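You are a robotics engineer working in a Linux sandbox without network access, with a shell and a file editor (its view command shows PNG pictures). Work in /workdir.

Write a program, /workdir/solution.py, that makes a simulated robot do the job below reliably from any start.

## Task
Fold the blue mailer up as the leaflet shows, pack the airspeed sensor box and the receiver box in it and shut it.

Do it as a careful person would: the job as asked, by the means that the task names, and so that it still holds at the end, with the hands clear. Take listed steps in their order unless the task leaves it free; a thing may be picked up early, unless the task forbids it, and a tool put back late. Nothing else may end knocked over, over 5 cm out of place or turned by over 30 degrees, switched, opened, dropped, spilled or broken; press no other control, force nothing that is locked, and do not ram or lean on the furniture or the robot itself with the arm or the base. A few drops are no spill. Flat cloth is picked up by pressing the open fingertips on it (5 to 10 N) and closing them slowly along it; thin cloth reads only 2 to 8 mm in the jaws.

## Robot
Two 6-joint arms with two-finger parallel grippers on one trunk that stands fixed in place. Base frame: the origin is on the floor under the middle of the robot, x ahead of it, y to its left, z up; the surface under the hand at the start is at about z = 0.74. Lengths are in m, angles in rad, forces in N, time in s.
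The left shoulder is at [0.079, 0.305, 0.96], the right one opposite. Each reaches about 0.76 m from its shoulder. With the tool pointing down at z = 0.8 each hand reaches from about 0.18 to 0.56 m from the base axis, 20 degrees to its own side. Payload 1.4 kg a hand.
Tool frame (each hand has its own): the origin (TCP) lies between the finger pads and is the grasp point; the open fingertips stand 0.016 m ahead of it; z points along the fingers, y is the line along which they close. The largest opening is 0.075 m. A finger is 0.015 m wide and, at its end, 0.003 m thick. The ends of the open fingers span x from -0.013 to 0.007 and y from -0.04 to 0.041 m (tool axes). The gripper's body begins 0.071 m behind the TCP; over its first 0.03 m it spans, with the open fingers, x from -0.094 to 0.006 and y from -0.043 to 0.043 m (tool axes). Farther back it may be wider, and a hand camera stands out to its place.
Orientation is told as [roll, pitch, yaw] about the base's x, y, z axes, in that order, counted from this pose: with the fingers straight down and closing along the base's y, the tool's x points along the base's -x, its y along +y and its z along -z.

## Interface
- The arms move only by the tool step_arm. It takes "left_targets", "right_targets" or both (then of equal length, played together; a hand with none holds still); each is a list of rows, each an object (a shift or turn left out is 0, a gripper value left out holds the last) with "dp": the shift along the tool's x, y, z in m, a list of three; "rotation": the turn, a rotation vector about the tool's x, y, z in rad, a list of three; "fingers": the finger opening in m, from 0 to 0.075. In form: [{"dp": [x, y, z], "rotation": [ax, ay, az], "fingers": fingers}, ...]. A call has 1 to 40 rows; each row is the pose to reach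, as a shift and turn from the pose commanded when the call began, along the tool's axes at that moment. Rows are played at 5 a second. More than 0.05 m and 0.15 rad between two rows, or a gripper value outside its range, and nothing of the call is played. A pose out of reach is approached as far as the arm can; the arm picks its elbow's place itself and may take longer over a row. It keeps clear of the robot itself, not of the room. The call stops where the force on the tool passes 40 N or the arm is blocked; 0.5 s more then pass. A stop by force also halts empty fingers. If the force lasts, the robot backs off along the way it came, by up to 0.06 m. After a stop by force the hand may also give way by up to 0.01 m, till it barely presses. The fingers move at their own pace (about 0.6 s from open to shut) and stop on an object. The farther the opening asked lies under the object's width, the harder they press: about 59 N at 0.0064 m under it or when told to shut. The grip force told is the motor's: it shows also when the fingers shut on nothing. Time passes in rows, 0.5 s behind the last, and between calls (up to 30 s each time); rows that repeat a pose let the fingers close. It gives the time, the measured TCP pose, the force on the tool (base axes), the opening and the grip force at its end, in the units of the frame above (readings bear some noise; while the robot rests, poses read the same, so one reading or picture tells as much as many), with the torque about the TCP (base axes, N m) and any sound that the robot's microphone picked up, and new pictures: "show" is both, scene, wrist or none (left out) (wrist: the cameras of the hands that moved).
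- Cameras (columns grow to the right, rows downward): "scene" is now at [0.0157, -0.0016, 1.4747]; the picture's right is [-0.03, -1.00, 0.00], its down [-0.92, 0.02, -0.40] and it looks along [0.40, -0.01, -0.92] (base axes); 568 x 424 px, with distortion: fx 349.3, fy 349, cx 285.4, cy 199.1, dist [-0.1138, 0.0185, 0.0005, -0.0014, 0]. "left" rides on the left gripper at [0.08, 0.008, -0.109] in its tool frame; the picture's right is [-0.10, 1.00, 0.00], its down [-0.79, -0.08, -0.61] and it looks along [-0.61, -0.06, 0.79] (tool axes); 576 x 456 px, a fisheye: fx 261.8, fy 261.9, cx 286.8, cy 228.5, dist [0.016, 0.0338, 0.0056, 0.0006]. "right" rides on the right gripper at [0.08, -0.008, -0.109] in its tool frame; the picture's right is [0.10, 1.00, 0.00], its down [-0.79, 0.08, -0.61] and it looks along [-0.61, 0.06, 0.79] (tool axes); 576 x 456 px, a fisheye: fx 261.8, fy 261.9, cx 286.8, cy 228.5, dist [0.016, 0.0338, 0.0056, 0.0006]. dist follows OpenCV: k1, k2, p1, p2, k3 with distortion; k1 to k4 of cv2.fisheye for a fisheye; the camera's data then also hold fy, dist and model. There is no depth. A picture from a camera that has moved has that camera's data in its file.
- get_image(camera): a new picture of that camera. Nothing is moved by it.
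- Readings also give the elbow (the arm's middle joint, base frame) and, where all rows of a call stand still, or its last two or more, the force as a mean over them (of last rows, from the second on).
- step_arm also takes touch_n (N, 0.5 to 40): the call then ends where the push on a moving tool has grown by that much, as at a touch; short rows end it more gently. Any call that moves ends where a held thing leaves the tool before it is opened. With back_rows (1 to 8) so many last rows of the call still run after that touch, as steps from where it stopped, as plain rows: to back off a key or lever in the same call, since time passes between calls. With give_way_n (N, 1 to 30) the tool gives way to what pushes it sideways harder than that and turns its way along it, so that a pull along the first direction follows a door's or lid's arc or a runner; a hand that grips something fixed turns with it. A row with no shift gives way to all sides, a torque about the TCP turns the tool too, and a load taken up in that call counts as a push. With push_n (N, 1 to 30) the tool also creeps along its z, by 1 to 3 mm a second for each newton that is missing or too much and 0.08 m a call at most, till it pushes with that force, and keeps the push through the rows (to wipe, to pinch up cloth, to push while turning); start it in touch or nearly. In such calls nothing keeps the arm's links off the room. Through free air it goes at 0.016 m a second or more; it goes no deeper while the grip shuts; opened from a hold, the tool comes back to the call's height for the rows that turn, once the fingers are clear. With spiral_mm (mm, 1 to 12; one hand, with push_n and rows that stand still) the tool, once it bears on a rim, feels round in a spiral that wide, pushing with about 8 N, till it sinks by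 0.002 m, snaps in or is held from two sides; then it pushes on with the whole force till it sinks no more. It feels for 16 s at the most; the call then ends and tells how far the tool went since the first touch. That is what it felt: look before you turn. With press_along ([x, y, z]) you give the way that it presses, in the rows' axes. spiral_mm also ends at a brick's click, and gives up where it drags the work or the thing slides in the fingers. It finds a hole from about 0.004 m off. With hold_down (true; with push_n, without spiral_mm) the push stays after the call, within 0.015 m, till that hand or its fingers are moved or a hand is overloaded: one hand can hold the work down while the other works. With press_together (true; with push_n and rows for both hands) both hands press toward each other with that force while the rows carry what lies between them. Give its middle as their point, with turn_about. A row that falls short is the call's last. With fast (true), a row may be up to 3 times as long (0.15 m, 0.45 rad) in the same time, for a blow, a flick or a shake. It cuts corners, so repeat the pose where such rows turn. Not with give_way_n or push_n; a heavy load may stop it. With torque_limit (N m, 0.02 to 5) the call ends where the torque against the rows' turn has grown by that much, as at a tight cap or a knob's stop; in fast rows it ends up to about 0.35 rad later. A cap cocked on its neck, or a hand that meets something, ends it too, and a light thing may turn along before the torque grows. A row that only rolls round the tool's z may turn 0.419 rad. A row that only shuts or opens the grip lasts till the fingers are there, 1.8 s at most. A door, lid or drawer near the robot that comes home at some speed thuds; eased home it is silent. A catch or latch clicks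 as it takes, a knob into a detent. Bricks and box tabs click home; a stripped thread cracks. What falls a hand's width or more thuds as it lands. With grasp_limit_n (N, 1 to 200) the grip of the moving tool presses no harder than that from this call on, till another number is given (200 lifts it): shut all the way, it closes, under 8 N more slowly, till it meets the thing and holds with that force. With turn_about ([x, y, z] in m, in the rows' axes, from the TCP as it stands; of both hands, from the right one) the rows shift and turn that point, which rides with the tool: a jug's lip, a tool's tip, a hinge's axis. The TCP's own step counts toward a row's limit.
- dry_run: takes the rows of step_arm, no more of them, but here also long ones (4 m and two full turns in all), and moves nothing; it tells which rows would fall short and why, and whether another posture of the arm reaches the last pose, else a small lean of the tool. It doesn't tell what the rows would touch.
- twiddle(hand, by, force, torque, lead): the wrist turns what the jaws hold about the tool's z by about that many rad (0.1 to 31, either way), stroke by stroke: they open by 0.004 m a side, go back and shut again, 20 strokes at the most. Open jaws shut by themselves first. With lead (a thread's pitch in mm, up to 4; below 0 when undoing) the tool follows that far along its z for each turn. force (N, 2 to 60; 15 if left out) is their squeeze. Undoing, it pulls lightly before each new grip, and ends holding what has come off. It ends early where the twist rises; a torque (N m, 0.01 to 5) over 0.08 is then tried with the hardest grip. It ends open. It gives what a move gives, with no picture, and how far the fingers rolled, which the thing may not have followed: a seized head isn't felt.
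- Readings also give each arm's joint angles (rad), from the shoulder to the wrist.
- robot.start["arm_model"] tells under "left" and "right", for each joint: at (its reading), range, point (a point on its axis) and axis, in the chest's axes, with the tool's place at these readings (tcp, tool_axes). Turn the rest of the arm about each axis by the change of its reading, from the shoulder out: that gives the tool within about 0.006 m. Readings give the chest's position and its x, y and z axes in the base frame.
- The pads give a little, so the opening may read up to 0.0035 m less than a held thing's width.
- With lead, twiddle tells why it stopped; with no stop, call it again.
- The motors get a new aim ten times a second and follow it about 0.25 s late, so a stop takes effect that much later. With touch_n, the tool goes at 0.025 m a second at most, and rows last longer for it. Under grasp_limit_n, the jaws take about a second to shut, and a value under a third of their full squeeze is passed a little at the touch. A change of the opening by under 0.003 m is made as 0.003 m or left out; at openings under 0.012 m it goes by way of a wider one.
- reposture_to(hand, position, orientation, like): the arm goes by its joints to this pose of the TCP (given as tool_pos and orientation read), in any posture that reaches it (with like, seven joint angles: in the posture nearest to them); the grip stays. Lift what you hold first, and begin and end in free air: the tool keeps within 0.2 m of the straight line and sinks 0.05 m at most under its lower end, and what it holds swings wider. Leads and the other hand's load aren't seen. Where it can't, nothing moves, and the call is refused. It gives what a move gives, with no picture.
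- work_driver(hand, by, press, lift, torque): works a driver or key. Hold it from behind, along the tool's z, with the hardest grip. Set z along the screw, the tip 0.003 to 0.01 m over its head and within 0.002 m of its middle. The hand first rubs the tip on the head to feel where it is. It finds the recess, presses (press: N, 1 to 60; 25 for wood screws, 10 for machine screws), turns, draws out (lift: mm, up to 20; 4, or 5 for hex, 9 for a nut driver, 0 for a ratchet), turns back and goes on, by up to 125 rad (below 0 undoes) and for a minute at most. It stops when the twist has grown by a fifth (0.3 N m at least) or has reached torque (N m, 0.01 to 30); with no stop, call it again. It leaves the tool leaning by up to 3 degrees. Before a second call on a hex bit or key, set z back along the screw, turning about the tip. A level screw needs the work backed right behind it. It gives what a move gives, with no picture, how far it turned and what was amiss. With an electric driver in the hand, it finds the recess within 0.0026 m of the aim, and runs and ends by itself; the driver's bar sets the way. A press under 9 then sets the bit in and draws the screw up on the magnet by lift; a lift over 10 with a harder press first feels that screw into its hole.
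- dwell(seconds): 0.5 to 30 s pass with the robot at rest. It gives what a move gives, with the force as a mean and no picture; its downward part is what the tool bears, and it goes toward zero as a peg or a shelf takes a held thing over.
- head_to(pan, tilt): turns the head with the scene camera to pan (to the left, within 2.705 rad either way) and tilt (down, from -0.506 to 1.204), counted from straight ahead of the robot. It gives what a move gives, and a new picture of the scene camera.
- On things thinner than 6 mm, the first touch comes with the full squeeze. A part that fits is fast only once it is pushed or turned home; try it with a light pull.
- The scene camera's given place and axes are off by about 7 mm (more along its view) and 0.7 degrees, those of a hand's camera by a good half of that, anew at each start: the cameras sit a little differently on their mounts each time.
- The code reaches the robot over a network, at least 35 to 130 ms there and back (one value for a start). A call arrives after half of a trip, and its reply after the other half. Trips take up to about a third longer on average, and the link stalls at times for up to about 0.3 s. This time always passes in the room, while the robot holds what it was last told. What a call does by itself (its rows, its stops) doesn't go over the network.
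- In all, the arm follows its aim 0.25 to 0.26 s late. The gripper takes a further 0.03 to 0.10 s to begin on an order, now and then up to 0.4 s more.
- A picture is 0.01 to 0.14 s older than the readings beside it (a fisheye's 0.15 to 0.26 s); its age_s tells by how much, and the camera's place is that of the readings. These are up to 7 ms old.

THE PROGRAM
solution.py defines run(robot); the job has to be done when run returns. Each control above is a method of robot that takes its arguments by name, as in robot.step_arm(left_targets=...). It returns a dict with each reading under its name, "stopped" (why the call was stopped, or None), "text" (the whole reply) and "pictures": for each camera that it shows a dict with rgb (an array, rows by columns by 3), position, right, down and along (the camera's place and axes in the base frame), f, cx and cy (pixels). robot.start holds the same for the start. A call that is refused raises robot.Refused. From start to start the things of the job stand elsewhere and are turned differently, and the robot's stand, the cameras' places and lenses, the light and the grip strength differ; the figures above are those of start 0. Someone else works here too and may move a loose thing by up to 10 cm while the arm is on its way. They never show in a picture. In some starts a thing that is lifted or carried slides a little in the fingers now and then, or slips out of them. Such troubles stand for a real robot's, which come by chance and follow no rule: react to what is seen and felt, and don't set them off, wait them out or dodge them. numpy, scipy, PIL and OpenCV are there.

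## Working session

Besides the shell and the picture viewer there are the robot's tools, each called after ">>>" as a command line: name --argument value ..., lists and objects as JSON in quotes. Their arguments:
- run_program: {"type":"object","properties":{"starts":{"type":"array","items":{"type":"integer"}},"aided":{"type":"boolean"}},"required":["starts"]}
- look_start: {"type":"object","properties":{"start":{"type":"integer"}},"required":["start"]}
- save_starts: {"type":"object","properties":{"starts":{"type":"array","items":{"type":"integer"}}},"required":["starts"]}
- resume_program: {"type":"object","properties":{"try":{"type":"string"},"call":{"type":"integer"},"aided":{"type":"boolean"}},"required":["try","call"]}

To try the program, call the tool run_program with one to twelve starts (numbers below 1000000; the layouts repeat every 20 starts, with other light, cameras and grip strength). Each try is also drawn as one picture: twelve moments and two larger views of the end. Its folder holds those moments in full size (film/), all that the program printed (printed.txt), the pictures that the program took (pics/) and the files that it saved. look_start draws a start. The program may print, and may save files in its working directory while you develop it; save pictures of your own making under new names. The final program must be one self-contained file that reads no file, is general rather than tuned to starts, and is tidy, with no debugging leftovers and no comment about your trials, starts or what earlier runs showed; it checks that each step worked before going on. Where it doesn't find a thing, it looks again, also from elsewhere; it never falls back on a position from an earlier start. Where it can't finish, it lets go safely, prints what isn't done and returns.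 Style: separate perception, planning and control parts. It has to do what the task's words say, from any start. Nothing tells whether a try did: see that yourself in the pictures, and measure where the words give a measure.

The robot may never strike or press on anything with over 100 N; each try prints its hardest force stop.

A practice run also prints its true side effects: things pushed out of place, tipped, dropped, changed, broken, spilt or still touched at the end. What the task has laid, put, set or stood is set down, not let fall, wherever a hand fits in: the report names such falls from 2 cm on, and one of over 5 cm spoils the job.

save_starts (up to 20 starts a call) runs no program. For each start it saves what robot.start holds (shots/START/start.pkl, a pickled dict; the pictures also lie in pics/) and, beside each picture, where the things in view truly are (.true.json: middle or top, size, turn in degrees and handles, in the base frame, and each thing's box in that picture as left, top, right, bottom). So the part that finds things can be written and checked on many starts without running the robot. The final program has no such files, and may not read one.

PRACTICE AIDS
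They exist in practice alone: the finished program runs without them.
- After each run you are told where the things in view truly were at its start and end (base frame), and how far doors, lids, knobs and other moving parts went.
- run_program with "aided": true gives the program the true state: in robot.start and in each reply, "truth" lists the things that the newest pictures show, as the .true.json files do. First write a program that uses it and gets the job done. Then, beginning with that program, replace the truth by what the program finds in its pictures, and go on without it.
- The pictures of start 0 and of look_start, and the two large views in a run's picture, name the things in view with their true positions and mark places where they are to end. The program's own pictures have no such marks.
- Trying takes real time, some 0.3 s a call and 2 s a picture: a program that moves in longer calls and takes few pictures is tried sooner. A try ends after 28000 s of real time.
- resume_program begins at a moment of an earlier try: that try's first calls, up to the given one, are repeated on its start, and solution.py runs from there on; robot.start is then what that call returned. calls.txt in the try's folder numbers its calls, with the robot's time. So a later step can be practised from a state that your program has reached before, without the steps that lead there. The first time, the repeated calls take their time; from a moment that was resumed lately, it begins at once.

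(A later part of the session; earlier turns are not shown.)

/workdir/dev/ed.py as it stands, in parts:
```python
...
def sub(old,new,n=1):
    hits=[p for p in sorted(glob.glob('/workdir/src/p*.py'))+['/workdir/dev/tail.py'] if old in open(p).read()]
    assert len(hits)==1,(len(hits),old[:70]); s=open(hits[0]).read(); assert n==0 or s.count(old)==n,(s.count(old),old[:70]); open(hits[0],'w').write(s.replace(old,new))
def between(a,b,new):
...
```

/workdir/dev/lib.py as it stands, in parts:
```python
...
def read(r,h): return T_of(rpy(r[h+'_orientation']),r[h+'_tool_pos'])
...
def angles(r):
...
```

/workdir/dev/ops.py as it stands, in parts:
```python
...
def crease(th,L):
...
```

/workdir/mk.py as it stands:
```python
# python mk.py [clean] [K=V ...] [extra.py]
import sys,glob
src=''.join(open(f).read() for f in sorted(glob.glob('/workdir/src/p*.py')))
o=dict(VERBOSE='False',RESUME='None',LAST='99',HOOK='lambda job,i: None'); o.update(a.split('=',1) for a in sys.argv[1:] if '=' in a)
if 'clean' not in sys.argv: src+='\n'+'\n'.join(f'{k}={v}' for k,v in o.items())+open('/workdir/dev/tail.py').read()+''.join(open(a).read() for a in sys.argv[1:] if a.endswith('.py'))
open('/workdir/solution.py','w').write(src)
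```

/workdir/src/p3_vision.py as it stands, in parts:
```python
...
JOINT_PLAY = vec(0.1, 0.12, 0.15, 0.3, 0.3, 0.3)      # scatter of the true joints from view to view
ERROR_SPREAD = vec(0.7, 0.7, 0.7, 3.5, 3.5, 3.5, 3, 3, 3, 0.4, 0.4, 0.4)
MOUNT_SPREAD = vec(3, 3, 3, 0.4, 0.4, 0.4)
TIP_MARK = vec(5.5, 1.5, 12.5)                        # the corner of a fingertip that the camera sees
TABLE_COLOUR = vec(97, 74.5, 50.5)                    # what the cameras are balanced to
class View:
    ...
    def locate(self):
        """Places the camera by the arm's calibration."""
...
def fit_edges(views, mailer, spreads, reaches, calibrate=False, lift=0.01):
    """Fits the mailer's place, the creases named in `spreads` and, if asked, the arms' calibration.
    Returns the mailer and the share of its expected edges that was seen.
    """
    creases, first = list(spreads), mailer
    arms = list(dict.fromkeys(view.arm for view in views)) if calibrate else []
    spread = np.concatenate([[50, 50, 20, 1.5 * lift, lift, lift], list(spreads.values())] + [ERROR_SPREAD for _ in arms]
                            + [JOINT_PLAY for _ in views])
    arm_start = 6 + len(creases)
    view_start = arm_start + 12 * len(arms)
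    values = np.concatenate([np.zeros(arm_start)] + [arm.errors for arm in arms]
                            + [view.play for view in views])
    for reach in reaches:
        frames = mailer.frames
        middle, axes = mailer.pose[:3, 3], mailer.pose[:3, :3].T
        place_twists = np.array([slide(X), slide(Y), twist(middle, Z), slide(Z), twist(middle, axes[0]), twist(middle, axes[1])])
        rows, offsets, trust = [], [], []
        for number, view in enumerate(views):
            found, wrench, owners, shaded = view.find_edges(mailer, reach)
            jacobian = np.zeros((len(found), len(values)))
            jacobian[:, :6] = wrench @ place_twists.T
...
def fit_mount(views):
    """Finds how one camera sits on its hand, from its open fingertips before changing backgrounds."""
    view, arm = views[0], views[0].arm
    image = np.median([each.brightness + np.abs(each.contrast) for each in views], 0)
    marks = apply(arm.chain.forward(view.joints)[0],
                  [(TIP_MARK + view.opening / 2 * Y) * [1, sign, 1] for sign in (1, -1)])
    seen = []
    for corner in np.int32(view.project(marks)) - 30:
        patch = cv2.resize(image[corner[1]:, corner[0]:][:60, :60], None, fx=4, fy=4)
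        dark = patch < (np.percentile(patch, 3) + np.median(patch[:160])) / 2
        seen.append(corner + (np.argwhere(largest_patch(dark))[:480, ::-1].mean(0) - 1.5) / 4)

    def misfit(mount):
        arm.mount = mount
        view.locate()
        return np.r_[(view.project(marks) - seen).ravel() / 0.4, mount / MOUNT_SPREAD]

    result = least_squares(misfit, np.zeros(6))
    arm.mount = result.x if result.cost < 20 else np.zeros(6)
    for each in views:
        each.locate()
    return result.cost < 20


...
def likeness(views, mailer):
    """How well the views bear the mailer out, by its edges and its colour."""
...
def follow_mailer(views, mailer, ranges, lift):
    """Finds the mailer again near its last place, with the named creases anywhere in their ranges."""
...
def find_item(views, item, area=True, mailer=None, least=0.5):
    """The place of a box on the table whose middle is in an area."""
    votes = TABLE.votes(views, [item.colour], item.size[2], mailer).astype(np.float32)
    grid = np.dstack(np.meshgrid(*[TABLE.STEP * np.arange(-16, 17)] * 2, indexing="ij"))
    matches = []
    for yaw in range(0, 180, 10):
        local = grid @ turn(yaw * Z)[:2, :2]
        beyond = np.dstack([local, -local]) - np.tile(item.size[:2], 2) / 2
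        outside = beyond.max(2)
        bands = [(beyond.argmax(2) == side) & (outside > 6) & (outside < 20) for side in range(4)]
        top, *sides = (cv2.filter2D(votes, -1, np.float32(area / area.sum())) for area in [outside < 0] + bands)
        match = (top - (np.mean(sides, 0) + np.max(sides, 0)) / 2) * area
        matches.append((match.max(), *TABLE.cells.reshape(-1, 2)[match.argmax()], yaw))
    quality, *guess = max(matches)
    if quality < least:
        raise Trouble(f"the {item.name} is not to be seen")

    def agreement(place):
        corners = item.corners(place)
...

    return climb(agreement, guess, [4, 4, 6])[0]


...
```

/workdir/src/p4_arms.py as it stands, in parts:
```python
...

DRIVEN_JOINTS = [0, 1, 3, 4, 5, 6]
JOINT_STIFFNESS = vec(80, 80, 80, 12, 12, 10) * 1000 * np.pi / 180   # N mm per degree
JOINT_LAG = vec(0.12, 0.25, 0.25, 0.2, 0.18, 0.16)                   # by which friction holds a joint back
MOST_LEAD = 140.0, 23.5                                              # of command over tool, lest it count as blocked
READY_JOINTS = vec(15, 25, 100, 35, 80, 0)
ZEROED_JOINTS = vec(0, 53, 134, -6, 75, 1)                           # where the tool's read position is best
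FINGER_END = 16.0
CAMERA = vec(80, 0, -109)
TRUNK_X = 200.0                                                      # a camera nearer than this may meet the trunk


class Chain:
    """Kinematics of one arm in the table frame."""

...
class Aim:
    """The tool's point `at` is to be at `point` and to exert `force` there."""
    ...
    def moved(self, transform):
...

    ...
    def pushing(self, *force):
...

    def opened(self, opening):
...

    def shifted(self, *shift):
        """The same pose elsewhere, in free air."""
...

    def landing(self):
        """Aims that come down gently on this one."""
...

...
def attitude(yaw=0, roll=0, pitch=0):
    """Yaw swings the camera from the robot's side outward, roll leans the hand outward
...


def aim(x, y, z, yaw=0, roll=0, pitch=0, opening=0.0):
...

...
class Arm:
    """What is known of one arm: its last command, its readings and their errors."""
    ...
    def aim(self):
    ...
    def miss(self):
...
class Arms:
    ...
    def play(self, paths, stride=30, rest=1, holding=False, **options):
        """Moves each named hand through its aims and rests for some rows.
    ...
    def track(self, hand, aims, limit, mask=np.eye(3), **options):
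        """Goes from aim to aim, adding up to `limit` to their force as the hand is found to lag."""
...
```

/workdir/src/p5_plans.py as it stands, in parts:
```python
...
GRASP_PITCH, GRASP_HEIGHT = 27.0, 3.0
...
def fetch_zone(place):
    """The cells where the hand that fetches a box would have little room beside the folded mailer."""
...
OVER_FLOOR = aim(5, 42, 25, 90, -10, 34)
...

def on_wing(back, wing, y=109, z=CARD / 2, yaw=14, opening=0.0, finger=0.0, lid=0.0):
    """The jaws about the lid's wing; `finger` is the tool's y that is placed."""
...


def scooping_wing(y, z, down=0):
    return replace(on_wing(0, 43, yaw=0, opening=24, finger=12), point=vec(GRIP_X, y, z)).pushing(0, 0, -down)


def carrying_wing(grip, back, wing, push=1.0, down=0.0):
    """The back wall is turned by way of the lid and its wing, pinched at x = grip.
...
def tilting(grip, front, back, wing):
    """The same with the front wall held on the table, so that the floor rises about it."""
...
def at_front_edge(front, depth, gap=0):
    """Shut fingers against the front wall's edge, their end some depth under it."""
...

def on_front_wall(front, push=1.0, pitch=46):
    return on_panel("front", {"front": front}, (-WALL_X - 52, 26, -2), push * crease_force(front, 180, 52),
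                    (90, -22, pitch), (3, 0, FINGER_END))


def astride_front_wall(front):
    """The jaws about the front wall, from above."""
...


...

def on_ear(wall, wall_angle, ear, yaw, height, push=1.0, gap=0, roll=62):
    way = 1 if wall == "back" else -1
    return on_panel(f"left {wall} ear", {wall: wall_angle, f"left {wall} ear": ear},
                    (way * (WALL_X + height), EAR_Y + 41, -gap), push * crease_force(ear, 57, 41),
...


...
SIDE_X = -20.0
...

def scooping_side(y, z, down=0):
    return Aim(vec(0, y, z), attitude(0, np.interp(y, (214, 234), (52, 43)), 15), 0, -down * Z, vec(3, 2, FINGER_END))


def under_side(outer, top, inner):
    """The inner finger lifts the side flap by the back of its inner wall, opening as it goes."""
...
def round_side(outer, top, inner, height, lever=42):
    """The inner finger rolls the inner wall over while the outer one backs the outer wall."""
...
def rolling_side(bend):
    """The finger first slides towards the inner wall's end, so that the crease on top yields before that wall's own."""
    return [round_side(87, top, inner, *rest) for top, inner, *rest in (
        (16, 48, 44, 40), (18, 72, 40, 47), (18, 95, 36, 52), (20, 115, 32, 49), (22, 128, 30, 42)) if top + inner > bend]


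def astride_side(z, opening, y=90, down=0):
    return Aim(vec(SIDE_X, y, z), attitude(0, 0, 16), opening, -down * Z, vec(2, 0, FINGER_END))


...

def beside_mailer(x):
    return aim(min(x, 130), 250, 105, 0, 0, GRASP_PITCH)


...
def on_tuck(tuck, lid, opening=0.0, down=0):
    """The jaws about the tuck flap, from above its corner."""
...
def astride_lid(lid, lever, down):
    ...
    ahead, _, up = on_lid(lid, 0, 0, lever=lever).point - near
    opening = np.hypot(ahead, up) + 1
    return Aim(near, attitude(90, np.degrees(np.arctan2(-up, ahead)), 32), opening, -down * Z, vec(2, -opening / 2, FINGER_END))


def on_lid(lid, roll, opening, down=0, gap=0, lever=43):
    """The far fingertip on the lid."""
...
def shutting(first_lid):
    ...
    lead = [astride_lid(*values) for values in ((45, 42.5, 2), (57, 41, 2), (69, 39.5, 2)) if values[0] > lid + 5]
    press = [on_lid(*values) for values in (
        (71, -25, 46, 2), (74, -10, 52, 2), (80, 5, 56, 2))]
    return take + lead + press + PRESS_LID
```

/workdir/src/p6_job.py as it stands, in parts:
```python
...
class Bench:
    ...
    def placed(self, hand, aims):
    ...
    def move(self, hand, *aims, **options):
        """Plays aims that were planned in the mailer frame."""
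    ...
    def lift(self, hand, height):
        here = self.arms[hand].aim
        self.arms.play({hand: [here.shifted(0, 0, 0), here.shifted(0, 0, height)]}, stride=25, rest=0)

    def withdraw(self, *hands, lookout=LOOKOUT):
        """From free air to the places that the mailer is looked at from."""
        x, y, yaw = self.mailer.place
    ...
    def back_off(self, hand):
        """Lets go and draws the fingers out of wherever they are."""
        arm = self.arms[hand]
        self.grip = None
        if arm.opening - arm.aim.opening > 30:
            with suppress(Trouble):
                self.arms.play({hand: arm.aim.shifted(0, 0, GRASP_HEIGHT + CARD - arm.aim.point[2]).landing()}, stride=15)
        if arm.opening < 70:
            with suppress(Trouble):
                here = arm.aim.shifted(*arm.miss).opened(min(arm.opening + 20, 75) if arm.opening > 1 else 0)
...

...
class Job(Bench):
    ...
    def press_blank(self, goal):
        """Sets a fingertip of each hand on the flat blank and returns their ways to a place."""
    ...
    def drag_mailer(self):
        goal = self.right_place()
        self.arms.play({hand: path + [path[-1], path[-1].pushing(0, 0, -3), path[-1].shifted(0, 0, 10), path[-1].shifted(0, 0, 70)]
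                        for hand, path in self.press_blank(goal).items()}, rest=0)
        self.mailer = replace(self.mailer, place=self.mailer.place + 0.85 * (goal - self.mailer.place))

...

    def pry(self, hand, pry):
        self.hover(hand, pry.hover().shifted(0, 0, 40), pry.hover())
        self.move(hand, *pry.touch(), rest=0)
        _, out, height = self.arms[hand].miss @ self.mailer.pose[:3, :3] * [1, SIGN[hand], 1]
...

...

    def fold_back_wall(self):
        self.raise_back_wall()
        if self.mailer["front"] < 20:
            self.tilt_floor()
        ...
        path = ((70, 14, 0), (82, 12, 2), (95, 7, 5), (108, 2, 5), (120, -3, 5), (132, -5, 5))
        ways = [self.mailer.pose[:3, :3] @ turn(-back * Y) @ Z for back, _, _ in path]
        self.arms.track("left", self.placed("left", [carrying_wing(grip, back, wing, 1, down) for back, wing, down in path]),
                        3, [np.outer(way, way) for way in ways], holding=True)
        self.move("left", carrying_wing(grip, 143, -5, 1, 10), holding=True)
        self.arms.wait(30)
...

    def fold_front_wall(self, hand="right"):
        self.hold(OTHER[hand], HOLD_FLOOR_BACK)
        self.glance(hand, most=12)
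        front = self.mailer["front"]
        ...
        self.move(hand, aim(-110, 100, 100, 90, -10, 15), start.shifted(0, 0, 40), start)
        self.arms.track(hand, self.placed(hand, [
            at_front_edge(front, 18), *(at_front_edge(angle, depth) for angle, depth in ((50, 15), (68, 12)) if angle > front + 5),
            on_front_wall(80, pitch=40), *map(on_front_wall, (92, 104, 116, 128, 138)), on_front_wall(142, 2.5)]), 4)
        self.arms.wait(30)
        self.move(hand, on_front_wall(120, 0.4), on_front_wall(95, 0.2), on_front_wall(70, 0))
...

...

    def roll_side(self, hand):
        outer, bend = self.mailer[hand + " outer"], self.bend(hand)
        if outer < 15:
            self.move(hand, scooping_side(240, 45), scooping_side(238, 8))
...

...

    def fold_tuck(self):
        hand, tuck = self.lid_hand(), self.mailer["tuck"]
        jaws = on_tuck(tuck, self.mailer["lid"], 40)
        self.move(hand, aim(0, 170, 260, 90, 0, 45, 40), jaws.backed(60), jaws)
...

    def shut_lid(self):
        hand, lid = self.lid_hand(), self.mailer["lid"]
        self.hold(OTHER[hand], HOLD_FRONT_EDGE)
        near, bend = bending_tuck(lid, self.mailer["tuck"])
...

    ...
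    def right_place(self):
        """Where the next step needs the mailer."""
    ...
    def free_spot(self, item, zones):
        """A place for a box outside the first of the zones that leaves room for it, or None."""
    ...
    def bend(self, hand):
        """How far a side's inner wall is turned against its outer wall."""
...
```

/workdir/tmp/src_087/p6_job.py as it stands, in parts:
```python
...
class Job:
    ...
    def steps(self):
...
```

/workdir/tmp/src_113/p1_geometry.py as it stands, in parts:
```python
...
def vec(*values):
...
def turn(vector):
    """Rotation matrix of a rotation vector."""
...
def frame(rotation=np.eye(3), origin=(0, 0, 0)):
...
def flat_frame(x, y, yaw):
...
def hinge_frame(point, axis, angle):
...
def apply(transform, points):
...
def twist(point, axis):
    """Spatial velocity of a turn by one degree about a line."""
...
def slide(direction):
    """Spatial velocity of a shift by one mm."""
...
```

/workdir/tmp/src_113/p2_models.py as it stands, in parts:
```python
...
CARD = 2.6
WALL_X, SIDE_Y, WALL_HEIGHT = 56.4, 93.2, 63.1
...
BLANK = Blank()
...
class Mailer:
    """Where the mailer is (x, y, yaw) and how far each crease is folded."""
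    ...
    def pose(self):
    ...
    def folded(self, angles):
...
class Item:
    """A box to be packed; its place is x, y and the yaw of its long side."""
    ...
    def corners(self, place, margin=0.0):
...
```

```bash
cd /workdir; awk 'length>120 {print FILENAME":"FNR": "length": "$0}' src/*.py; python mk.py clean; grep -n -B3 '^# ---' solution.py | grep -v '^--$' | cut -c1-60 | head -90; python -m pyflakes solution.py 2>&1 | head; python tmp/unused.py
```

```text
src/p3_vision.py:40: 124:         self.camera = tool @ hinge_frame(tips, arm.errors[9:], 1) @ self.on_tool @ frame(turn(arm.mount[3:]), arm.mount[:3])
src/p3_vision.py:107: 124:         middle, outward, normal, owners, cut = (each[inside] for each in (middle, outward, normal, BLANK.owners, BLANK.cut))
src/p3_vision.py:148: 123:         where = np.where(found, steps[3:-3] + 0.5 * (after - before) / np.maximum(2 * here - before - after, 1e-6), np.inf)
src/p3_vision.py:151: 129:         return np.where(np.isfinite(offsets), offsets, np.nan), np.hstack([np.cross(points, gradient), gradient]), owners, shaded
src/p3_vision.py:190: 121:     spread = np.concatenate([[50, 50, 20, 1.5 * lift, lift, lift], list(spreads.values())] + [ERROR_SPREAD for _ in arms]
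src/p3_vision.py:199: 129:         place_twists = np.array([slide(X), slide(Y), twist(middle, Z), slide(Z), twist(middle, axes[0]), twist(middle, axes[1])])
src/p3_vision.py:271: 123:         self.cells = np.dstack(np.meshgrid(np.arange(100, 760, self.STEP), np.arange(-480, 480, self.STEP), indexing="ij"))
src/p3_vision.py:332: 126:         fits = [fit_edges(views, Mailer(start, angles), spreads, (10, 6, 4), lift=lift)[0] for start in (mailer.place, place)]
src/p3_vision.py:335: 127:             others = [mailer.folded({name: angle}) for angle in np.arange(*ranges[name], 4.0) if abs(angle - mailer[name]) > 5]
src/p3_vision.py:349: 125:     return max((follow_mailer(views, guess, ranges, lift) for guess in guesses[:3]), key=lambda fit: likeness(views, fit[0]))
src/p3_vision.py:354: 125:     grid = np.dstack(np.meshgrid(*[np.linspace(-0.4, 0.4, 9) * size for size in item.size[:2]], item.size[2])).reshape(-1, 3)
src/p5_plans.py:102: 128: HOLD_FRONT_EDGE = replace(aim(-WALL_X, 45, WALL_HEIGHT + CARD / 2, 0, 52, 16), at=vec(-2, 0, FINGER_END)).pushing(1.5, 0, -11.5)
src/p5_plans.py:261: 121:         (0, 0.37 * SIDE_X, 0.73 * SIDE_X, SIDE_X), (42, 41, 36, 31), (52, 56, 58, 58), (15, 20, 22, 22), (0, 0, 30, 70)))
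src/p5_plans.py:283: 122:         (16, 48, 44, 40), (18, 72, 40, 47), (18, 95, 36, 52), (20, 115, 32, 49), (22, 128, 30, 42)) if top + inner > bend]
src/p5_plans.py:304: 125:     return [aim(10, 170, 140, 10, 55, 5), start.shifted(0, 28, 15), start], rub, fold, leave + [aim(-10, 150, 130, 0, 60, 5)]
src/p5_plans.py:339: 128:     return Aim(near, attitude(90, np.degrees(np.arctan2(-up, ahead)), 32), opening, -down * Z, vec(2, -opening / 2, FINGER_END))
src/p5_plans.py:365: 122:     """Aims that take the fold between the fingers, lead the tuck flap in behind the front wall and press the lid home."""
src/p6_job.py:17: 125:         self.items = [Item("airspeed sensor box", "white", vec(76, 48, 19)), Item("receiver box", "yellow", vec(64, 42, 18))]
src/p6_job.py:58: 122:                 self.arms.play({hand: arm.aim.shifted(0, 0, GRASP_HEIGHT + CARD - arm.aim.point[2]).landing()}, stride=15)
src/p6_job.py:216: 124:         self.arms.play({hand: [here.shifted(0, 0, way[0].point[2] - here.point[2]), *way]}, stride=22, rest=3, holding=True)
src/p6_job.py:231: 127:         self.arms.play({hand: [arm.aim.shifted(0, 0, arm.miss[2]).opened(arm.opening + clearance)]}, rest=2, grasp_limit_n=200)
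src/p6_job.py:313: 131:         self.arms.play({hand: path + [path[-1], path[-1].pushing(0, 0, -3), path[-1].shifted(0, 0, 10), path[-1].shifted(0, 0, 70)]
src/p6_job.py:366: 121:         path = [angles for angles in ((10, 36), (22, 30), (34, 25), (47, 21), (60, 17)) if angles[0] > back] + [(72, 15)]
src/p6_job.py:371: 130:         self.arms.play({"left": [self.arms["left"].aim.pushing(0, 0, -1), goal.moved(flat_frame(*self.work_place + [8, 0, -4]))]},
src/p6_job.py:381: 123:         self.move("left", *(tilting(grip, *angles) for angles in ((60, 35, 10), (45, 45, 11), (34, 50, 12))), holding=True)
src/p6_job.py:396: 125:         self.arms.track("left", self.placed("left", [carrying_wing(grip, back, wing, 1, down) for back, wing, down in path]),
src/p6_job.py:414: 131:             at_front_edge(front, 18), *(at_front_edge(angle, depth) for angle, depth in ((50, 15), (68, 12)) if angle > front + 5),
src/p6_job.py:476: 137:             self.move(hand, scooping_side(234, 1, 2), scooping_side(214, 1, 2), scooping_side(207, 10), under_side(20, 6, 18), stride=12)
src/p6_job.py:493: 124:         self.arms.play({self.holder: [self.arms[self.holder].aim.shifted(0, 0, 7), *self.placed(self.holder, [OVER_FLOOR])],
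src/p6_job.py:553: 125:             spot = self.free_spot(replace(item, place=origin), [fetch_zone(self.mailer.place) | fetch_zone(self.work_place)])
src/p6_job.py:567: 126:         self.move(hand, *(on_tuck(angle, lid, down=4) for angle, lid in ((20, 2), (45, 5), (65, 8), (82, 9)) if angle > tuck))
src/p6_job.py:641: 124:         others = [other.corners(other.place) for other in self.items if other.name != item.name and other.place is not None]
29-    """Something did not go as planned."""
30-
31-
32:# -------------------------------------------------------
33-# Geometry
34:# -------------------------------------------------------
96-    """Whole outline from its left half."""
97-    return half + [(x, -y) for x, y in half[::-1]]
98-
99:# -------------------------------------------------------
100-# Shapes of the mailer, the boxes and the hands
101:# ------------------------------------------------------
270-        parts += [np.array(a + b, float) for a, b in zip
271-    return parts
272-
273:# ------------------------------------------------------
274-# Perception
275:# ------------------------------------------------------
671-    bare |= TABLE.cover(mailer.faces(), 6) | TABLE.cover
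672-    return largest_patch(cv2.morphologyEx(bare.astype(np
673-
674:# ------------------------------------------------------
675-# Control
676:# ------------------------------------------------------
993-        self[hand].adrift = False
994-
995-
996:# ------------------------------------------------------
997-# Planning: the use of the table
998:# ------------------------------------------------------
1069-    return None
1070-
1071-
1072:# -----------------------------------------------------
1073-# Planning: motions of the left hand in the mailer fram
1074:# -----------------------------------------------------
1365-    return take + lead + press + PRESS_LID
1366-
1367-
1368:# -----------------------------------------------------
1369-# The job: moves that the steps are made of
1370:# -----------------------------------------------------
1610-            self.move(hand, beside_mailer(-20).opened(7
1611-
1612-
1613:# -----------------------------------------------------
1614-# The job: its steps and their order
1615:# -----------------------------------------------------
python3.13: No module named pyflakes
['run', '__str__']
```

```bash
cd /workdir; rm -rf tmp/src_120; cp -r src tmp/src_120; cat > tmp/e1.py <<'E'
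import sys,glob; sys.path.insert(0,'/workdir/dev')
from ed import *
# perception
sub('''        self.camera = tool @ hinge_frame(tips, arm.errors[9:], 1) @ self.on_tool @ frame(turn(arm.mount[3:]), arm.mount[:3])
''','''        on_mount = frame(turn(arm.mount[3:]), arm.mount[:3])
        self.camera = tool @ hinge_frame(tips, arm.errors[9:], 1) @ self.on_tool @ on_mount
''')
sub('''        middle, outward, normal, owners, cut = (each[inside] for each in (middle, outward, normal, BLANK.owners, BLANK.cut))
''','''        middle, outward, normal = middle[inside], outward[inside], normal[inside]
        owners, cut = BLANK.owners[inside], BLANK.cut[inside]
''')
sub('''        where = np.where(found, steps[3:-3] + 0.5 * (after - before) / np.maximum(2 * here - before - after, 1e-6), np.inf)
''','''        peaks = steps[3:-3] + 0.5 * (after - before) / np.maximum(2 * here - before - after, 1e-6)
        where = np.where(found, peaks, np.inf)
''')
sub('''        return np.where(np.isfinite(offsets), offsets, np.nan), np.hstack([np.cross(points, gradient), gradient]), owners, shaded
''','''        wrench = np.hstack([np.cross(points, gradient), gradient])
        return np.where(np.isfinite(offsets), offsets, np.nan), wrench, owners, shaded
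''')
sub('''    spread = np.concatenate([[50, 50, 20, 1.5 * lift, lift, lift], list(spreads.values())] + [ERROR_SPREAD for _ in arms]
                            + [JOINT_PLAY for _ in views])
''','''    spread = np.concatenate([[50, 50, 20, 1.5 * lift, lift, lift], list(spreads.values())]
                            + [ERROR_SPREAD] * len(arms) + [JOINT_PLAY] * len(views))
''')
sub('''    values = np.concatenate([np.zeros(arm_start)] + [arm.errors for arm in arms]
                            + [view.play for view in views])
''','''    values = np.concatenate([np.zeros(arm_start)] + [arm.errors for arm in arms] + [view.play for view in views])
''')
sub('''        place_twists = np.array([slide(X), slide(Y), twist(middle, Z), slide(Z), twist(middle, axes[0]), twist(middle, axes[1])])
''','''        place_twists = np.array([slide(X), slide(Y), twist(middle, Z),
                                 slide(Z), twist(middle, axes[0]), twist(middle, axes[1])])
''')
sub('''        self.cells = np.dstack(np.meshgrid(np.arange(100, 760, self.STEP), np.arange(-480, 480, self.STEP), indexing="ij"))
''','''        ticks = (np.arange(low, high, self.STEP) for low, high in zip(self.CORNER, (760, 480)))
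        self.cells = np.dstack(np.meshgrid(*ticks, indexing="ij"))
''')
sub('''        fits = [fit_edges(views, Mailer(start, angles), spreads, (10, 6, 4), lift=lift)[0] for start in (mailer.place, place)]
''','''        fits = [fit_edges(views, Mailer(start, angles), spreads, (10, 6, 4), lift=lift)[0]
                for start in (mailer.place, place)]
''')
sub('''            others = [mailer.folded({name: angle}) for angle in np.arange(*ranges[name], 4.0) if abs(angle - mailer[name]) > 5]
''','''            others = [mailer.folded({name: angle}) for angle in np.arange(*ranges[name], 4.0)
                      if abs(angle - mailer[name]) > 5]
''')
sub('''    return max((follow_mailer(views, guess, ranges, lift) for guess in guesses[:3]), key=lambda fit: likeness(views, fit[0]))
''','''    fits = [follow_mailer(views, guess, ranges, lift) for guess in guesses[:3]]
    return max(fits, key=lambda fit: likeness(views, fit[0]))
''')
sub('''    grid = np.dstack(np.meshgrid(*[np.linspace(-0.4, 0.4, 9) * size for size in item.size[:2]], item.size[2])).reshape(-1, 3)
    points, box, table = apply(flat_frame(*item.place), grid), 0, 0
''','''    shares = np.linspace(-0.4, 0.4, 9)
    top = item.size * [(x, y, 1) for x in shares for y in shares]
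    points, box, table = apply(flat_frame(*item.place), top), 0, 0
''')
sub('''    for each in views:
        each.locate()
    return result.cost < 20
''','''    for each in views:
        each.locate()
''')
sub('''    """The place of a box on the table whose middle is in an area."""
''','''    """The place of a box on the table whose middle is in an area: where its colour fills its top and ends there."""
''')
sub('''np.float32(area / area.sum())) for area in [outside < 0] + bands)''','''np.float32(part / part.sum())) for part in [outside < 0] + bands)''')
# plans
sub('''HOLD_FRONT_EDGE = replace(aim(-WALL_X, 45, WALL_HEIGHT + CARD / 2, 0, 52, 16), at=vec(-2, 0, FINGER_END)).pushing(1.5, 0, -11.5)
''','''HOLD_FRONT_EDGE = replace(aim(-WALL_X, 45, WALL_HEIGHT + CARD / 2, 0, 52, 16).pushing(1.5, 0, -11.5),
                          at=vec(-2, 0, FINGER_END))
''')
sub('''        (0, 0.37 * SIDE_X, 0.73 * SIDE_X, SIDE_X), (42, 41, 36, 31), (52, 56, 58, 58), (15, 20, 22, 22), (0, 0, 30, 70)))
''','''        SIDE_X * vec(0, 0.37, 0.73, 1), (42, 41, 36, 31), (52, 56, 58, 58), (15, 20, 22, 22), (0, 0, 30, 70)))
''')
sub('''    return [round_side(87, top, inner, *rest) for top, inner, *rest in (
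        (16, 48, 44, 40), (18, 72, 40, 47), (18, 95, 36, 52), (20, 115, 32, 49), (22, 128, 30, 42)) if top + inner > bend]
''','''    stages = (16, 48, 44, 40), (18, 72, 40, 47), (18, 95, 36, 52), (20, 115, 32, 49), (22, 128, 30, 42)
    return [round_side(87, top, inner, height, lever) for top, inner, height, lever in stages if top + inner > bend]
''')
sub('''    return [aim(10, 170, 140, 10, 55, 5), start.shifted(0, 28, 15), start], rub, fold, leave + [aim(-10, 150, 130, 0, 60, 5)]
''','''    near = [aim(10, 170, 140, 10, 55, 5), start.shifted(0, 28, 15), start]
    return near, rub, fold, leave + [aim(-10, 150, 130, 0, 60, 5)]
''')
sub('''    opening = np.hypot(ahead, up) + 1
    return Aim(near, attitude(90, np.degrees(np.arctan2(-up, ahead)), 32), opening, -down * Z, vec(2, -opening / 2, FINGER_END))
''','''    opening, roll = np.hypot(ahead, up) + 1, np.degrees(np.arctan2(-up, ahead))
    return Aim(near, attitude(90, roll, 32), opening, -down * Z, vec(2, -opening / 2, FINGER_END))
''')
sub('''"""Aims that take the fold between the fingers, lead the tuck flap in behind the front wall and press the lid home."""''','''"""Aims that take the fold between the fingers, lead the tuck flap in behind the front wall and press the lid."""''')
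sub('''    press = [on_lid(*values) for values in (
        (71, -25, 46, 2), (74, -10, 52, 2), (80, 5, 56, 2))]
''','''    press = [on_lid(*values) for values in ((71, -25, 46, 2), (74, -10, 52, 2), (80, 5, 56, 2))]
''')
sub('''def scooping_wing(y, z, down=0):
''','''def scooping_wing(y, z, down=0):
    """The lower fingertip on the table, slanted to slide under the pried wing."""
''')
sub('''def on_front_wall(front, push=1.0, pitch=46):
''','''def on_front_wall(front, push=1.0, pitch=46):
    """Shut fingers on the front wall's outer face."""
''')
sub('''def on_ear(wall, wall_angle, ear, yaw, height, push=1.0, gap=0, roll=62):
''','''def on_ear(wall, wall_angle, ear, yaw, height, push=1.0, gap=0, roll=62):
    """Shut fingers on the outer face of a wall's ear, at a height over the wall's crease."""
''')
sub('''def scooping_side(y, z, down=0):
''','''def scooping_side(y, z, down=0):
    """Shut fingers on the table, slanted to slide under the pried side flap."""
''')
sub('''def astride_side(z, opening, y=90, down=0):
''','''def astride_side(z, opening, y=90, down=0):
    """The jaws about the rolled side, from above."""
''')
sub('''def beside_mailer(x):
''','''def beside_mailer(x):
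    """Where a hand passes the folded mailer on its way to a box."""
''')
sub('''def on_wing(back''','''def on_wing(back''')
# job
sub('''        self.items = [Item("airspeed sensor box", "white", vec(76, 48, 19)), Item("receiver box", "yellow", vec(64, 42, 18))]
''','''        self.items = [Item("airspeed sensor box", "white", vec(76, 48, 19)),
                      Item("receiver box", "yellow", vec(64, 42, 18))]
''')
sub('''        """Lets go and draws the fingers out of wherever they are."""
''','''        """Sets down what is held, lets go and draws the fingers out of wherever they are."""
''')
sub('''            with suppress(Trouble):
                self.arms.play({hand: arm.aim.shifted(0, 0, GRASP_HEIGHT + CARD - arm.aim.point[2]).landing()}, stride=15)
''','''            with suppress(Trouble):
                below = arm.aim.shifted(0, 0, GRASP_HEIGHT + CARD - arm.aim.point[2])
                self.arms.play({hand: below.landing()}, stride=15)
''')
sub('''        here = self.arms[hand].aim
        item.place = None
        self.arms.play({hand: [here.shifted(0, 0, way[0].point[2] - here.point[2]), *way]}, stride=22, rest=3, holding=True)
''','''        here = self.arms[hand].aim
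        above = here.shifted(0, 0, way[0].point[2] - here.point[2])
        item.place = None
        self.arms.play({hand: [above, *way]}, stride=22, rest=3, holding=True)
''')
sub('''        self.arms.play({hand: [arm.aim.shifted(0, 0, arm.miss[2]).opened(arm.opening + clearance)]}, rest=2, grasp_limit_n=200)
''','''        here = arm.aim.shifted(0, 0, arm.miss[2])
        self.arms.play({hand: [here.opened(arm.opening + clearance)]}, rest=2, grasp_limit_n=200)
''')
sub('''        goal = self.right_place()
        self.arms.play({hand: path + [path[-1], path[-1].pushing(0, 0, -3), path[-1].shifted(0, 0, 10), path[-1].shifted(0, 0, 70)]
                        for hand, path in self.press_blank(goal).items()}, rest=0)
''','''        """Slides the blank to its place with two fingertips."""
        goal = self.right_place()
        paths = self.press_blank(goal)
        for path in paths.values():
            end = path[-1]
            path += [end, end.pushing(0, 0, -3), end.shifted(0, 0, 10), end.shifted(0, 0, 70)]
        self.arms.play(paths, rest=0)
''')
sub('''        path = [angles for angles in ((10, 36), (22, 30), (34, 25), (47, 21), (60, 17)) if angles[0] > back] + [(72, 15)]
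        self.move("left", *(carrying_wing(self.grip, *angles) for angles in path), holding=True)
''','''        path = [angles for angles in ((10, 36), (22, 30), (34, 25), (47, 21), (60, 17)) if angles[0] > back]
        self.move("left", *(carrying_wing(self.grip, *angles) for angles in [*path, (72, 15)]), holding=True)
''')
sub('''        self.arms.play({"left": [self.arms["left"].aim.pushing(0, 0, -1), goal.moved(flat_frame(*self.work_place + [8, 0, -4]))]},
                       stride=15, rest=2, holding=True)
''','''        goal = goal.moved(flat_frame(*self.work_place + [8, 0, -4]))
        self.arms.play({"left": [self.arms["left"].aim.pushing(0, 0, -1), goal]}, stride=15, rest=2, holding=True)
''')
sub('''        self.move("left", *(tilting(grip, *angles) for angles in (
            (0, 68, 15), (15, 62, 14), (30, 55, 12), (45, 45, 11), (60, 35, 10), (78, 22, 8))), holding=True)
        self.move("left", *(tilting(grip, *angles) for angles in ((60, 35, 10), (45, 45, 11), (34, 50, 12))), holding=True)
''','''        up = (0, 68, 15), (15, 62, 14), (30, 55, 12), (45, 45, 11), (60, 35, 10), (78, 22, 8)
        down = (60, 35, 10), (45, 45, 11), (34, 50, 12)
        for path in (up, down):
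            self.move("left", *(tilting(grip, *angles) for angles in path), holding=True)
''')
sub('''    def fold_back_wall(self):
''','''    def fold_back_wall(self):
        """Holds the back wall well past upright till its crease has set."""
''')
sub('''        ways = [self.mailer.pose[:3, :3] @ turn(-back * Y) @ Z for back, _, _ in path]
        self.arms.track("left", self.placed("left", [carrying_wing(grip, back, wing, 1, down) for back, wing, down in path]),
                        3, [np.outer(way, way) for way in ways], holding=True)
''','''        aims = [carrying_wing(grip, back, wing, 1, down) for back, wing, down in path]
        ways = [self.mailer.pose[:3, :3] @ turn(-back * Y) @ Z for back, _, _ in path]
        self.arms.track("left", self.placed("left", aims), 3, [np.outer(way, way) for way in ways], holding=True)
''')
sub('''    def fold_front_wall(self, hand="right"):
''','''    def fold_front_wall(self, hand="right"):
        """Pushes the bent front wall well past upright and holds it till its crease has set."""
''')
sub('''        self.arms.track(hand, self.placed(hand, [
            at_front_edge(front, 18), *(at_front_edge(angle, depth) for angle, depth in ((50, 15), (68, 12)) if angle > front + 5),
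            on_front_wall(80, pitch=40), *map(on_front_wall, (92, 104, 116, 128, 138)), on_front_wall(142, 2.5)]), 4)
''','''        self.arms.track(hand, self.placed(hand, folding_front_wall(front)), 4)
''')
sub('''def astride_front_wall(front):''','''def folding_front_wall(front):
    """Aims that push the front wall up by its edge, and on by its face."""
    by_edge = [at_front_edge(angle, depth) for angle, depth in ((50, 15), (68, 12)) if angle > front + 5]
    by_face = [on_front_wall(80, pitch=40), *map(on_front_wall, (92, 104, 116, 128, 138)), on_front_wall(142, 2.5)]
    return [at_front_edge(front, 18), *by_edge, *by_face]


def astride_front_wall(front):''')
sub('''            self.move(hand, scooping_side(234, 1, 2), scooping_side(214, 1, 2), scooping_side(207, 10), under_side(20, 6, 18), stride=12)
''','''            self.move(hand, scooping_side(234, 1, 2), scooping_side(214, 1, 2), scooping_side(207, 10),
                      under_side(20, 6, 18), stride=12)
''')
sub('''    def roll_side(self, hand):
''','''    def roll_side(self, hand):
        """Rolls a side up from however it lies, and ends with the jaws about it."""
''')
sub('''        self.arms.play({self.holder: [self.arms[self.holder].aim.shifted(0, 0, 7), *self.placed(self.holder, [OVER_FLOOR])],
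                        hand: self.placed(hand, [astride_side(17, 40, 88, 3)]) if astride else [arm.aim]})
''','''        off_floor = [self.arms[self.holder].aim.shifted(0, 0, 7), *self.placed(self.holder, [OVER_FLOOR])]
        self.arms.play({self.holder: off_floor,
                        hand: self.placed(hand, [astride_side(17, 40, 88, 3)]) if astride else [arm.aim]})
''')
sub('''            spot = self.free_spot(replace(item, place=origin), [fetch_zone(self.mailer.place) | fetch_zone(self.work_place)])
''','''            cramped = fetch_zone(self.mailer.place) | fetch_zone(self.work_place)
            spot = self.free_spot(replace(item, place=origin), [cramped])
''')
sub('''        self.move(hand, *(on_tuck(angle, lid, down=4) for angle, lid in ((20, 2), (45, 5), (65, 8), (82, 9)) if angle > tuck))
''','''        stages = (20, 2), (45, 5), (65, 8), (82, 9)
        self.move(hand, *(on_tuck(angle, lid, down=4) for angle, lid in stages if angle > tuck))
''')
sub('''        others = [other.corners(other.place) for other in self.items if other.name != item.name and other.place is not None]
''','''        others = [other.corners(other.place) for other in self.items
                  if other.name != item.name and other.place is not None]
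''')
sub('''    def fold_tuck(self):
''','''    def fold_tuck(self):
        """Gives the tuck flap a first bend."""
''')
sub('''    def shut_lid(self):
''','''    def shut_lid(self):
        """Bends the tuck flap in and brings the lid down in one go, before the flap can spring back."""
''')
sub('''    def pry(self, hand, pry):
''','''    def pry(self, hand, pry):
        """Bends a flat flap up far enough for a finger to get under it."""
''')
for p in sorted(glob.glob('/workdir/src/p*.py')):
    s=open(p).read().strip('\n')+'\n'
    open(p,'w').write(s if 'p1_' in p else '\n\n'+s)
E
python tmp/e1.py; awk 'length>120 {print FILENAME":"FNR": "length": "$0}' src/*.py; grep -n '#' src/p3_vision.py src/p4_arms.py src/p5_plans.py src/p6_job.py src/p2_models.py| grep -v -e '-----'
```

```text
src/p3_vision.py:4:# Perception
src/p3_vision.py:7:JOINT_PLAY = vec(0.1, 0.12, 0.15, 0.3, 0.3, 0.3)      # scatter of the true joints from view to view
src/p3_vision.py:10:TIP_MARK = vec(5.5, 1.5, 12.5)                        # the corner of a fingertip that the camera sees
src/p3_vision.py:11:TABLE_COLOUR = vec(97, 74.5, 50.5)                    # what the cameras are balanced to
src/p3_vision.py:66:            if tool[2, 3] > 100 and norm(tool[:3, 3] - self.eye) > 400:    # behind all that is looked at
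src/p4_arms.py:4:# Control
src/p4_arms.py:8:JOINT_STIFFNESS = vec(80, 80, 80, 12, 12, 10) * 1000 * np.pi / 180   # N mm per degree
src/p4_arms.py:9:JOINT_LAG = vec(0.12, 0.25, 0.25, 0.2, 0.18, 0.16)                   # by which friction holds a joint back
src/p4_arms.py:10:MOST_LEAD = 140.0, 23.5                                              # of command over tool, lest it count as blocked
src/p4_arms.py:12:ZEROED_JOINTS = vec(0, 53, 134, -6, 75, 1)                           # where the tool's read position is best
src/p4_arms.py:15:TRUNK_X = 200.0                                                      # a camera nearer than this may meet the trunk
src/p4_arms.py:55:        low[2] += 4 * max(margin, 0)    # a nearly straight elbow is erratic
src/p4_arms.py:161:        self.mount = np.zeros(6)          # shift and turn of the camera on its mount
src/p4_arms.py:162:        self.gains = np.ones(3)           # of the camera's red, green and blue
src/p4_arms.py:163:        self.sag = 0.0                    # how much lower the fingers are felt to be than the camera tells
src/p4_arms.py:167:        self.adrift = False               # whether the robot's command may differ from the last row
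src/p4_arms.py:281:                if reply["stopped"]:    # a stop takes the command off the resting hand, too
src/p5_plans.py:4:# Planning: the use of the table
src/p5_plans.py:80:# Planning: motions of the left hand in the mailer frame
src/p5_plans.py:94:# Where one hand presses the mailer down while the other works.
src/p5_plans.py:333:TUCK_STOP = 116.0    # where the tuck flap meets the edges of the folded wings
src/p6_job.py:4:# The job: moves that the steps are made of
src/p6_job.py:20:        self.holder = None      # the hand that presses the mailer down, while one does
src/p6_job.py:21:        self.grip = None        # where the wing is pinched, while it is
src/p6_job.py:22:        self.doubts = {}        # creases that may have moved since the last look, and their ranges
src/p6_job.py:24:    # Moving
src/p6_job.py:99:    # Looking
src/p6_job.py:177:    # The boxes
src/p6_job.py:253:# The job: its steps and their order
src/p6_job.py:265:        self.latched = []       # the sides whose tabs have clicked home
src/p6_job.py:266:        self.strained = set()   # the walls that have been pulled askew by their ears
src/p6_job.py:269:    # Getting ready
src/p6_job.py:338:    # The back and front walls
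src/p6_job.py:431:    # The sides
src/p6_job.py:534:    # Packing and shutting
src/p6_job.py:619:    # How things stand
src/p2_models.py:4:# Shapes of the mailer, the boxes and the hands
src/p2_models.py:117:    lift: np.ndarray = field(default_factory=lambda: np.zeros(3))   # height, roll and pitch of its floor
```

```bash
cd /workdir; cat > tmp/e1.py <<'E'
import sys,glob; sys.path.insert(0,'/workdir/dev')
from ed import *
between('DRIVEN_JOINTS = ','class Chain:','''DRIVEN_JOINTS = [0, 1, 3, 4, 5, 6]
JOINT_STIFFNESS = np.radians(vec(80, 80, 80, 12, 12, 10)) * 1000    # N mm per degree
JOINT_LAG = vec(0.12, 0.25, 0.25, 0.2, 0.18, 0.16)                  # by which friction holds a joint back
READY_JOINTS = vec(15, 25, 100, 35, 80, 0)                          # the posture that reach is tried from
ZEROED_JOINTS = vec(0, 53, 134, -6, 75, 1)                          # where the tool's read position is best
MOST_LEAD = 140.0, 23.5     # shift and turn of the command over the tool, lest it count as blocked
FINGER_END = 16.0           # along the tool's z
CAMERA = vec(80, 0, -109)   # in the tool frame
TRUNK_X = 200.0             # a camera nearer than this may meet the trunk


''')
sub('''ERROR_SPREAD = vec(0.7, 0.7, 0.7, 3.5, 3.5, 3.5, 3, 3, 3, 0.4, 0.4, 0.4)
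MOUNT_SPREAD = vec(3, 3, 3, 0.4, 0.4, 0.4)
''','''MOUNT_SPREAD = vec(3, 3, 3, 0.4, 0.4, 0.4)            # of a camera's shift and turn on its mount
''')
sub('''TABLE_COLOUR = vec(97, 74.5, 50.5)                    # what the cameras are balanced to
''','''TABLE_COLOUR = vec(97, 74.5, 50.5)                    # what the cameras are balanced to
ERROR_SPREAD = vec(0.7, 0.7, 0.7, 3.5, 3.5, 3.5, 3, 3, 3, 0.4, 0.4, 0.4)    # see Arm.calibrate
''')
E
python tmp/e1.py; awk 'length>120 {print FILENAME":"FNR": "length": "$0}' src/*.py; python mk.py; python dev/mock3.py -50; head -30 tmp/t17.py
```

```text
-50.0 0 pry_wing [] {'gap': (22, 'root-', 'root-')} 
-50.0 2 fold_front_wall [] {'gap': (18, 'fin-', 'root-')} 
-50.0 6 fold_side ['left'] {'gap': (19, 'body', 'root+'), 'cgap': (28, 'body', 'root-')} 
-50.0 7 fold_side ['right'] {'gap': (19, 'body', 'root-'), 'cgap': (28, 'body', 'root+')} 
-50.0 8 fold_wing ['left'] {'gap': (17, 'tip+', 'body')} 
-50.0 9 fold_wing ['right'] {'gap': (17, 'tip-', 'body')} 
-50.0 12 fold_tuck [] {'lean': (9, 'r')} 
time 999
import sys; exec(open('/workdir/dev/real.py').read())
rng=np.random.default_rng(int(sys.argv[1])); K=float(sys.argv[2])
_vo=views_of
def views_of(A,L):
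    V=[]
    for s in L['shots']:
        for h,(r,j,o) in s['arms'].items(): A[h].reading,A[h].joints,A[h].opening=r,j,o
        V.append(View(A,s['hand'],{**s['pic'],'rgb':np.clip(cv2.imdecode(s['pic']['rgb'],1)*CAST[s['hand']],0,255).astype(np.uint8)}))
    return V
for run in sys.argv[3:]:
  for d in sorted(glob.glob(f'/workdir/runs/{run}*')):
    CAST={h:np.exp(K*rng.choice([-1,1],3)*[1,0,1]+K*rng.uniform(-2,1)) for h in HANDS}
    D,A0=_load(os.path.basename(d)); A=Arms(Still(D['start']))
    V=[v for L in D['looks'][:10] for v in views_of(A,L)]
    for h in HANDS: own=[v for v in V if v.arm is A[h]]; fit_colours(own); ok=fit_mount(own)
    blank,share=find_blank(V); items={n:Item(n,c,s) for n,c,s in (('airspeed sensor box','white',vec(76,48,19)),('receiver box','yellow',vec(64,42,18)))}
    dcal=max(norm((A[h].chain.forward(READY_JOINTS)[0]-A0[h].read_chain.corrected(A0[h].errors[:6],A0[h].errors[6:9]).forward(READY_JOINTS)[0])[:3,3]) for h in HANDS)
    def tr(T,n):
        t=T.get(n)
        if not t: return None
        F=D['G']@flat_frame(1000*t['centre'][0],1000*t['centre'][1],t['yaw']); return vec(F[0,3],F[1,3],t['yaw'],1000*t['centre'][2])
    def err(p,t): return f"{norm(p[:2]-t[:2]):.0f}/{abs((p[2]-t[2]+90)%180-90):.0f}"
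    T={k:t for L in D['looks'][:10] for k,t in L['truth'].items()}; o=[]
    for n,it in items.items(): it.place=find_item(V,it); o.append(err(it.place,tr(T,n)))
    clear=find_clear_table(V,blank,items.values()); pl=choose_places(clear); pl0=choose_places(D['clear'])
    for h in HANDS: A[h].sag=A0[h].sag; A[h].calibrate(A[h].errors)
    s2=[];s3=[];bad=[]
    for L in D['looks'][10:]:
        if L['step'][:4] not in ('set_','pack'): continue
        n=[k for k,i in items.items() if i.colour in L['step']][0]; it=items[n]; t=tr(L['truth'],n)
```

```bash
cd /workdir; python mk.py clean; python -c "import ast;ast.parse(open('solution.py').read())"; cp solution.py tmp/sol_121.py; wc -l solution.py
```

```text
2147 solution.py
```

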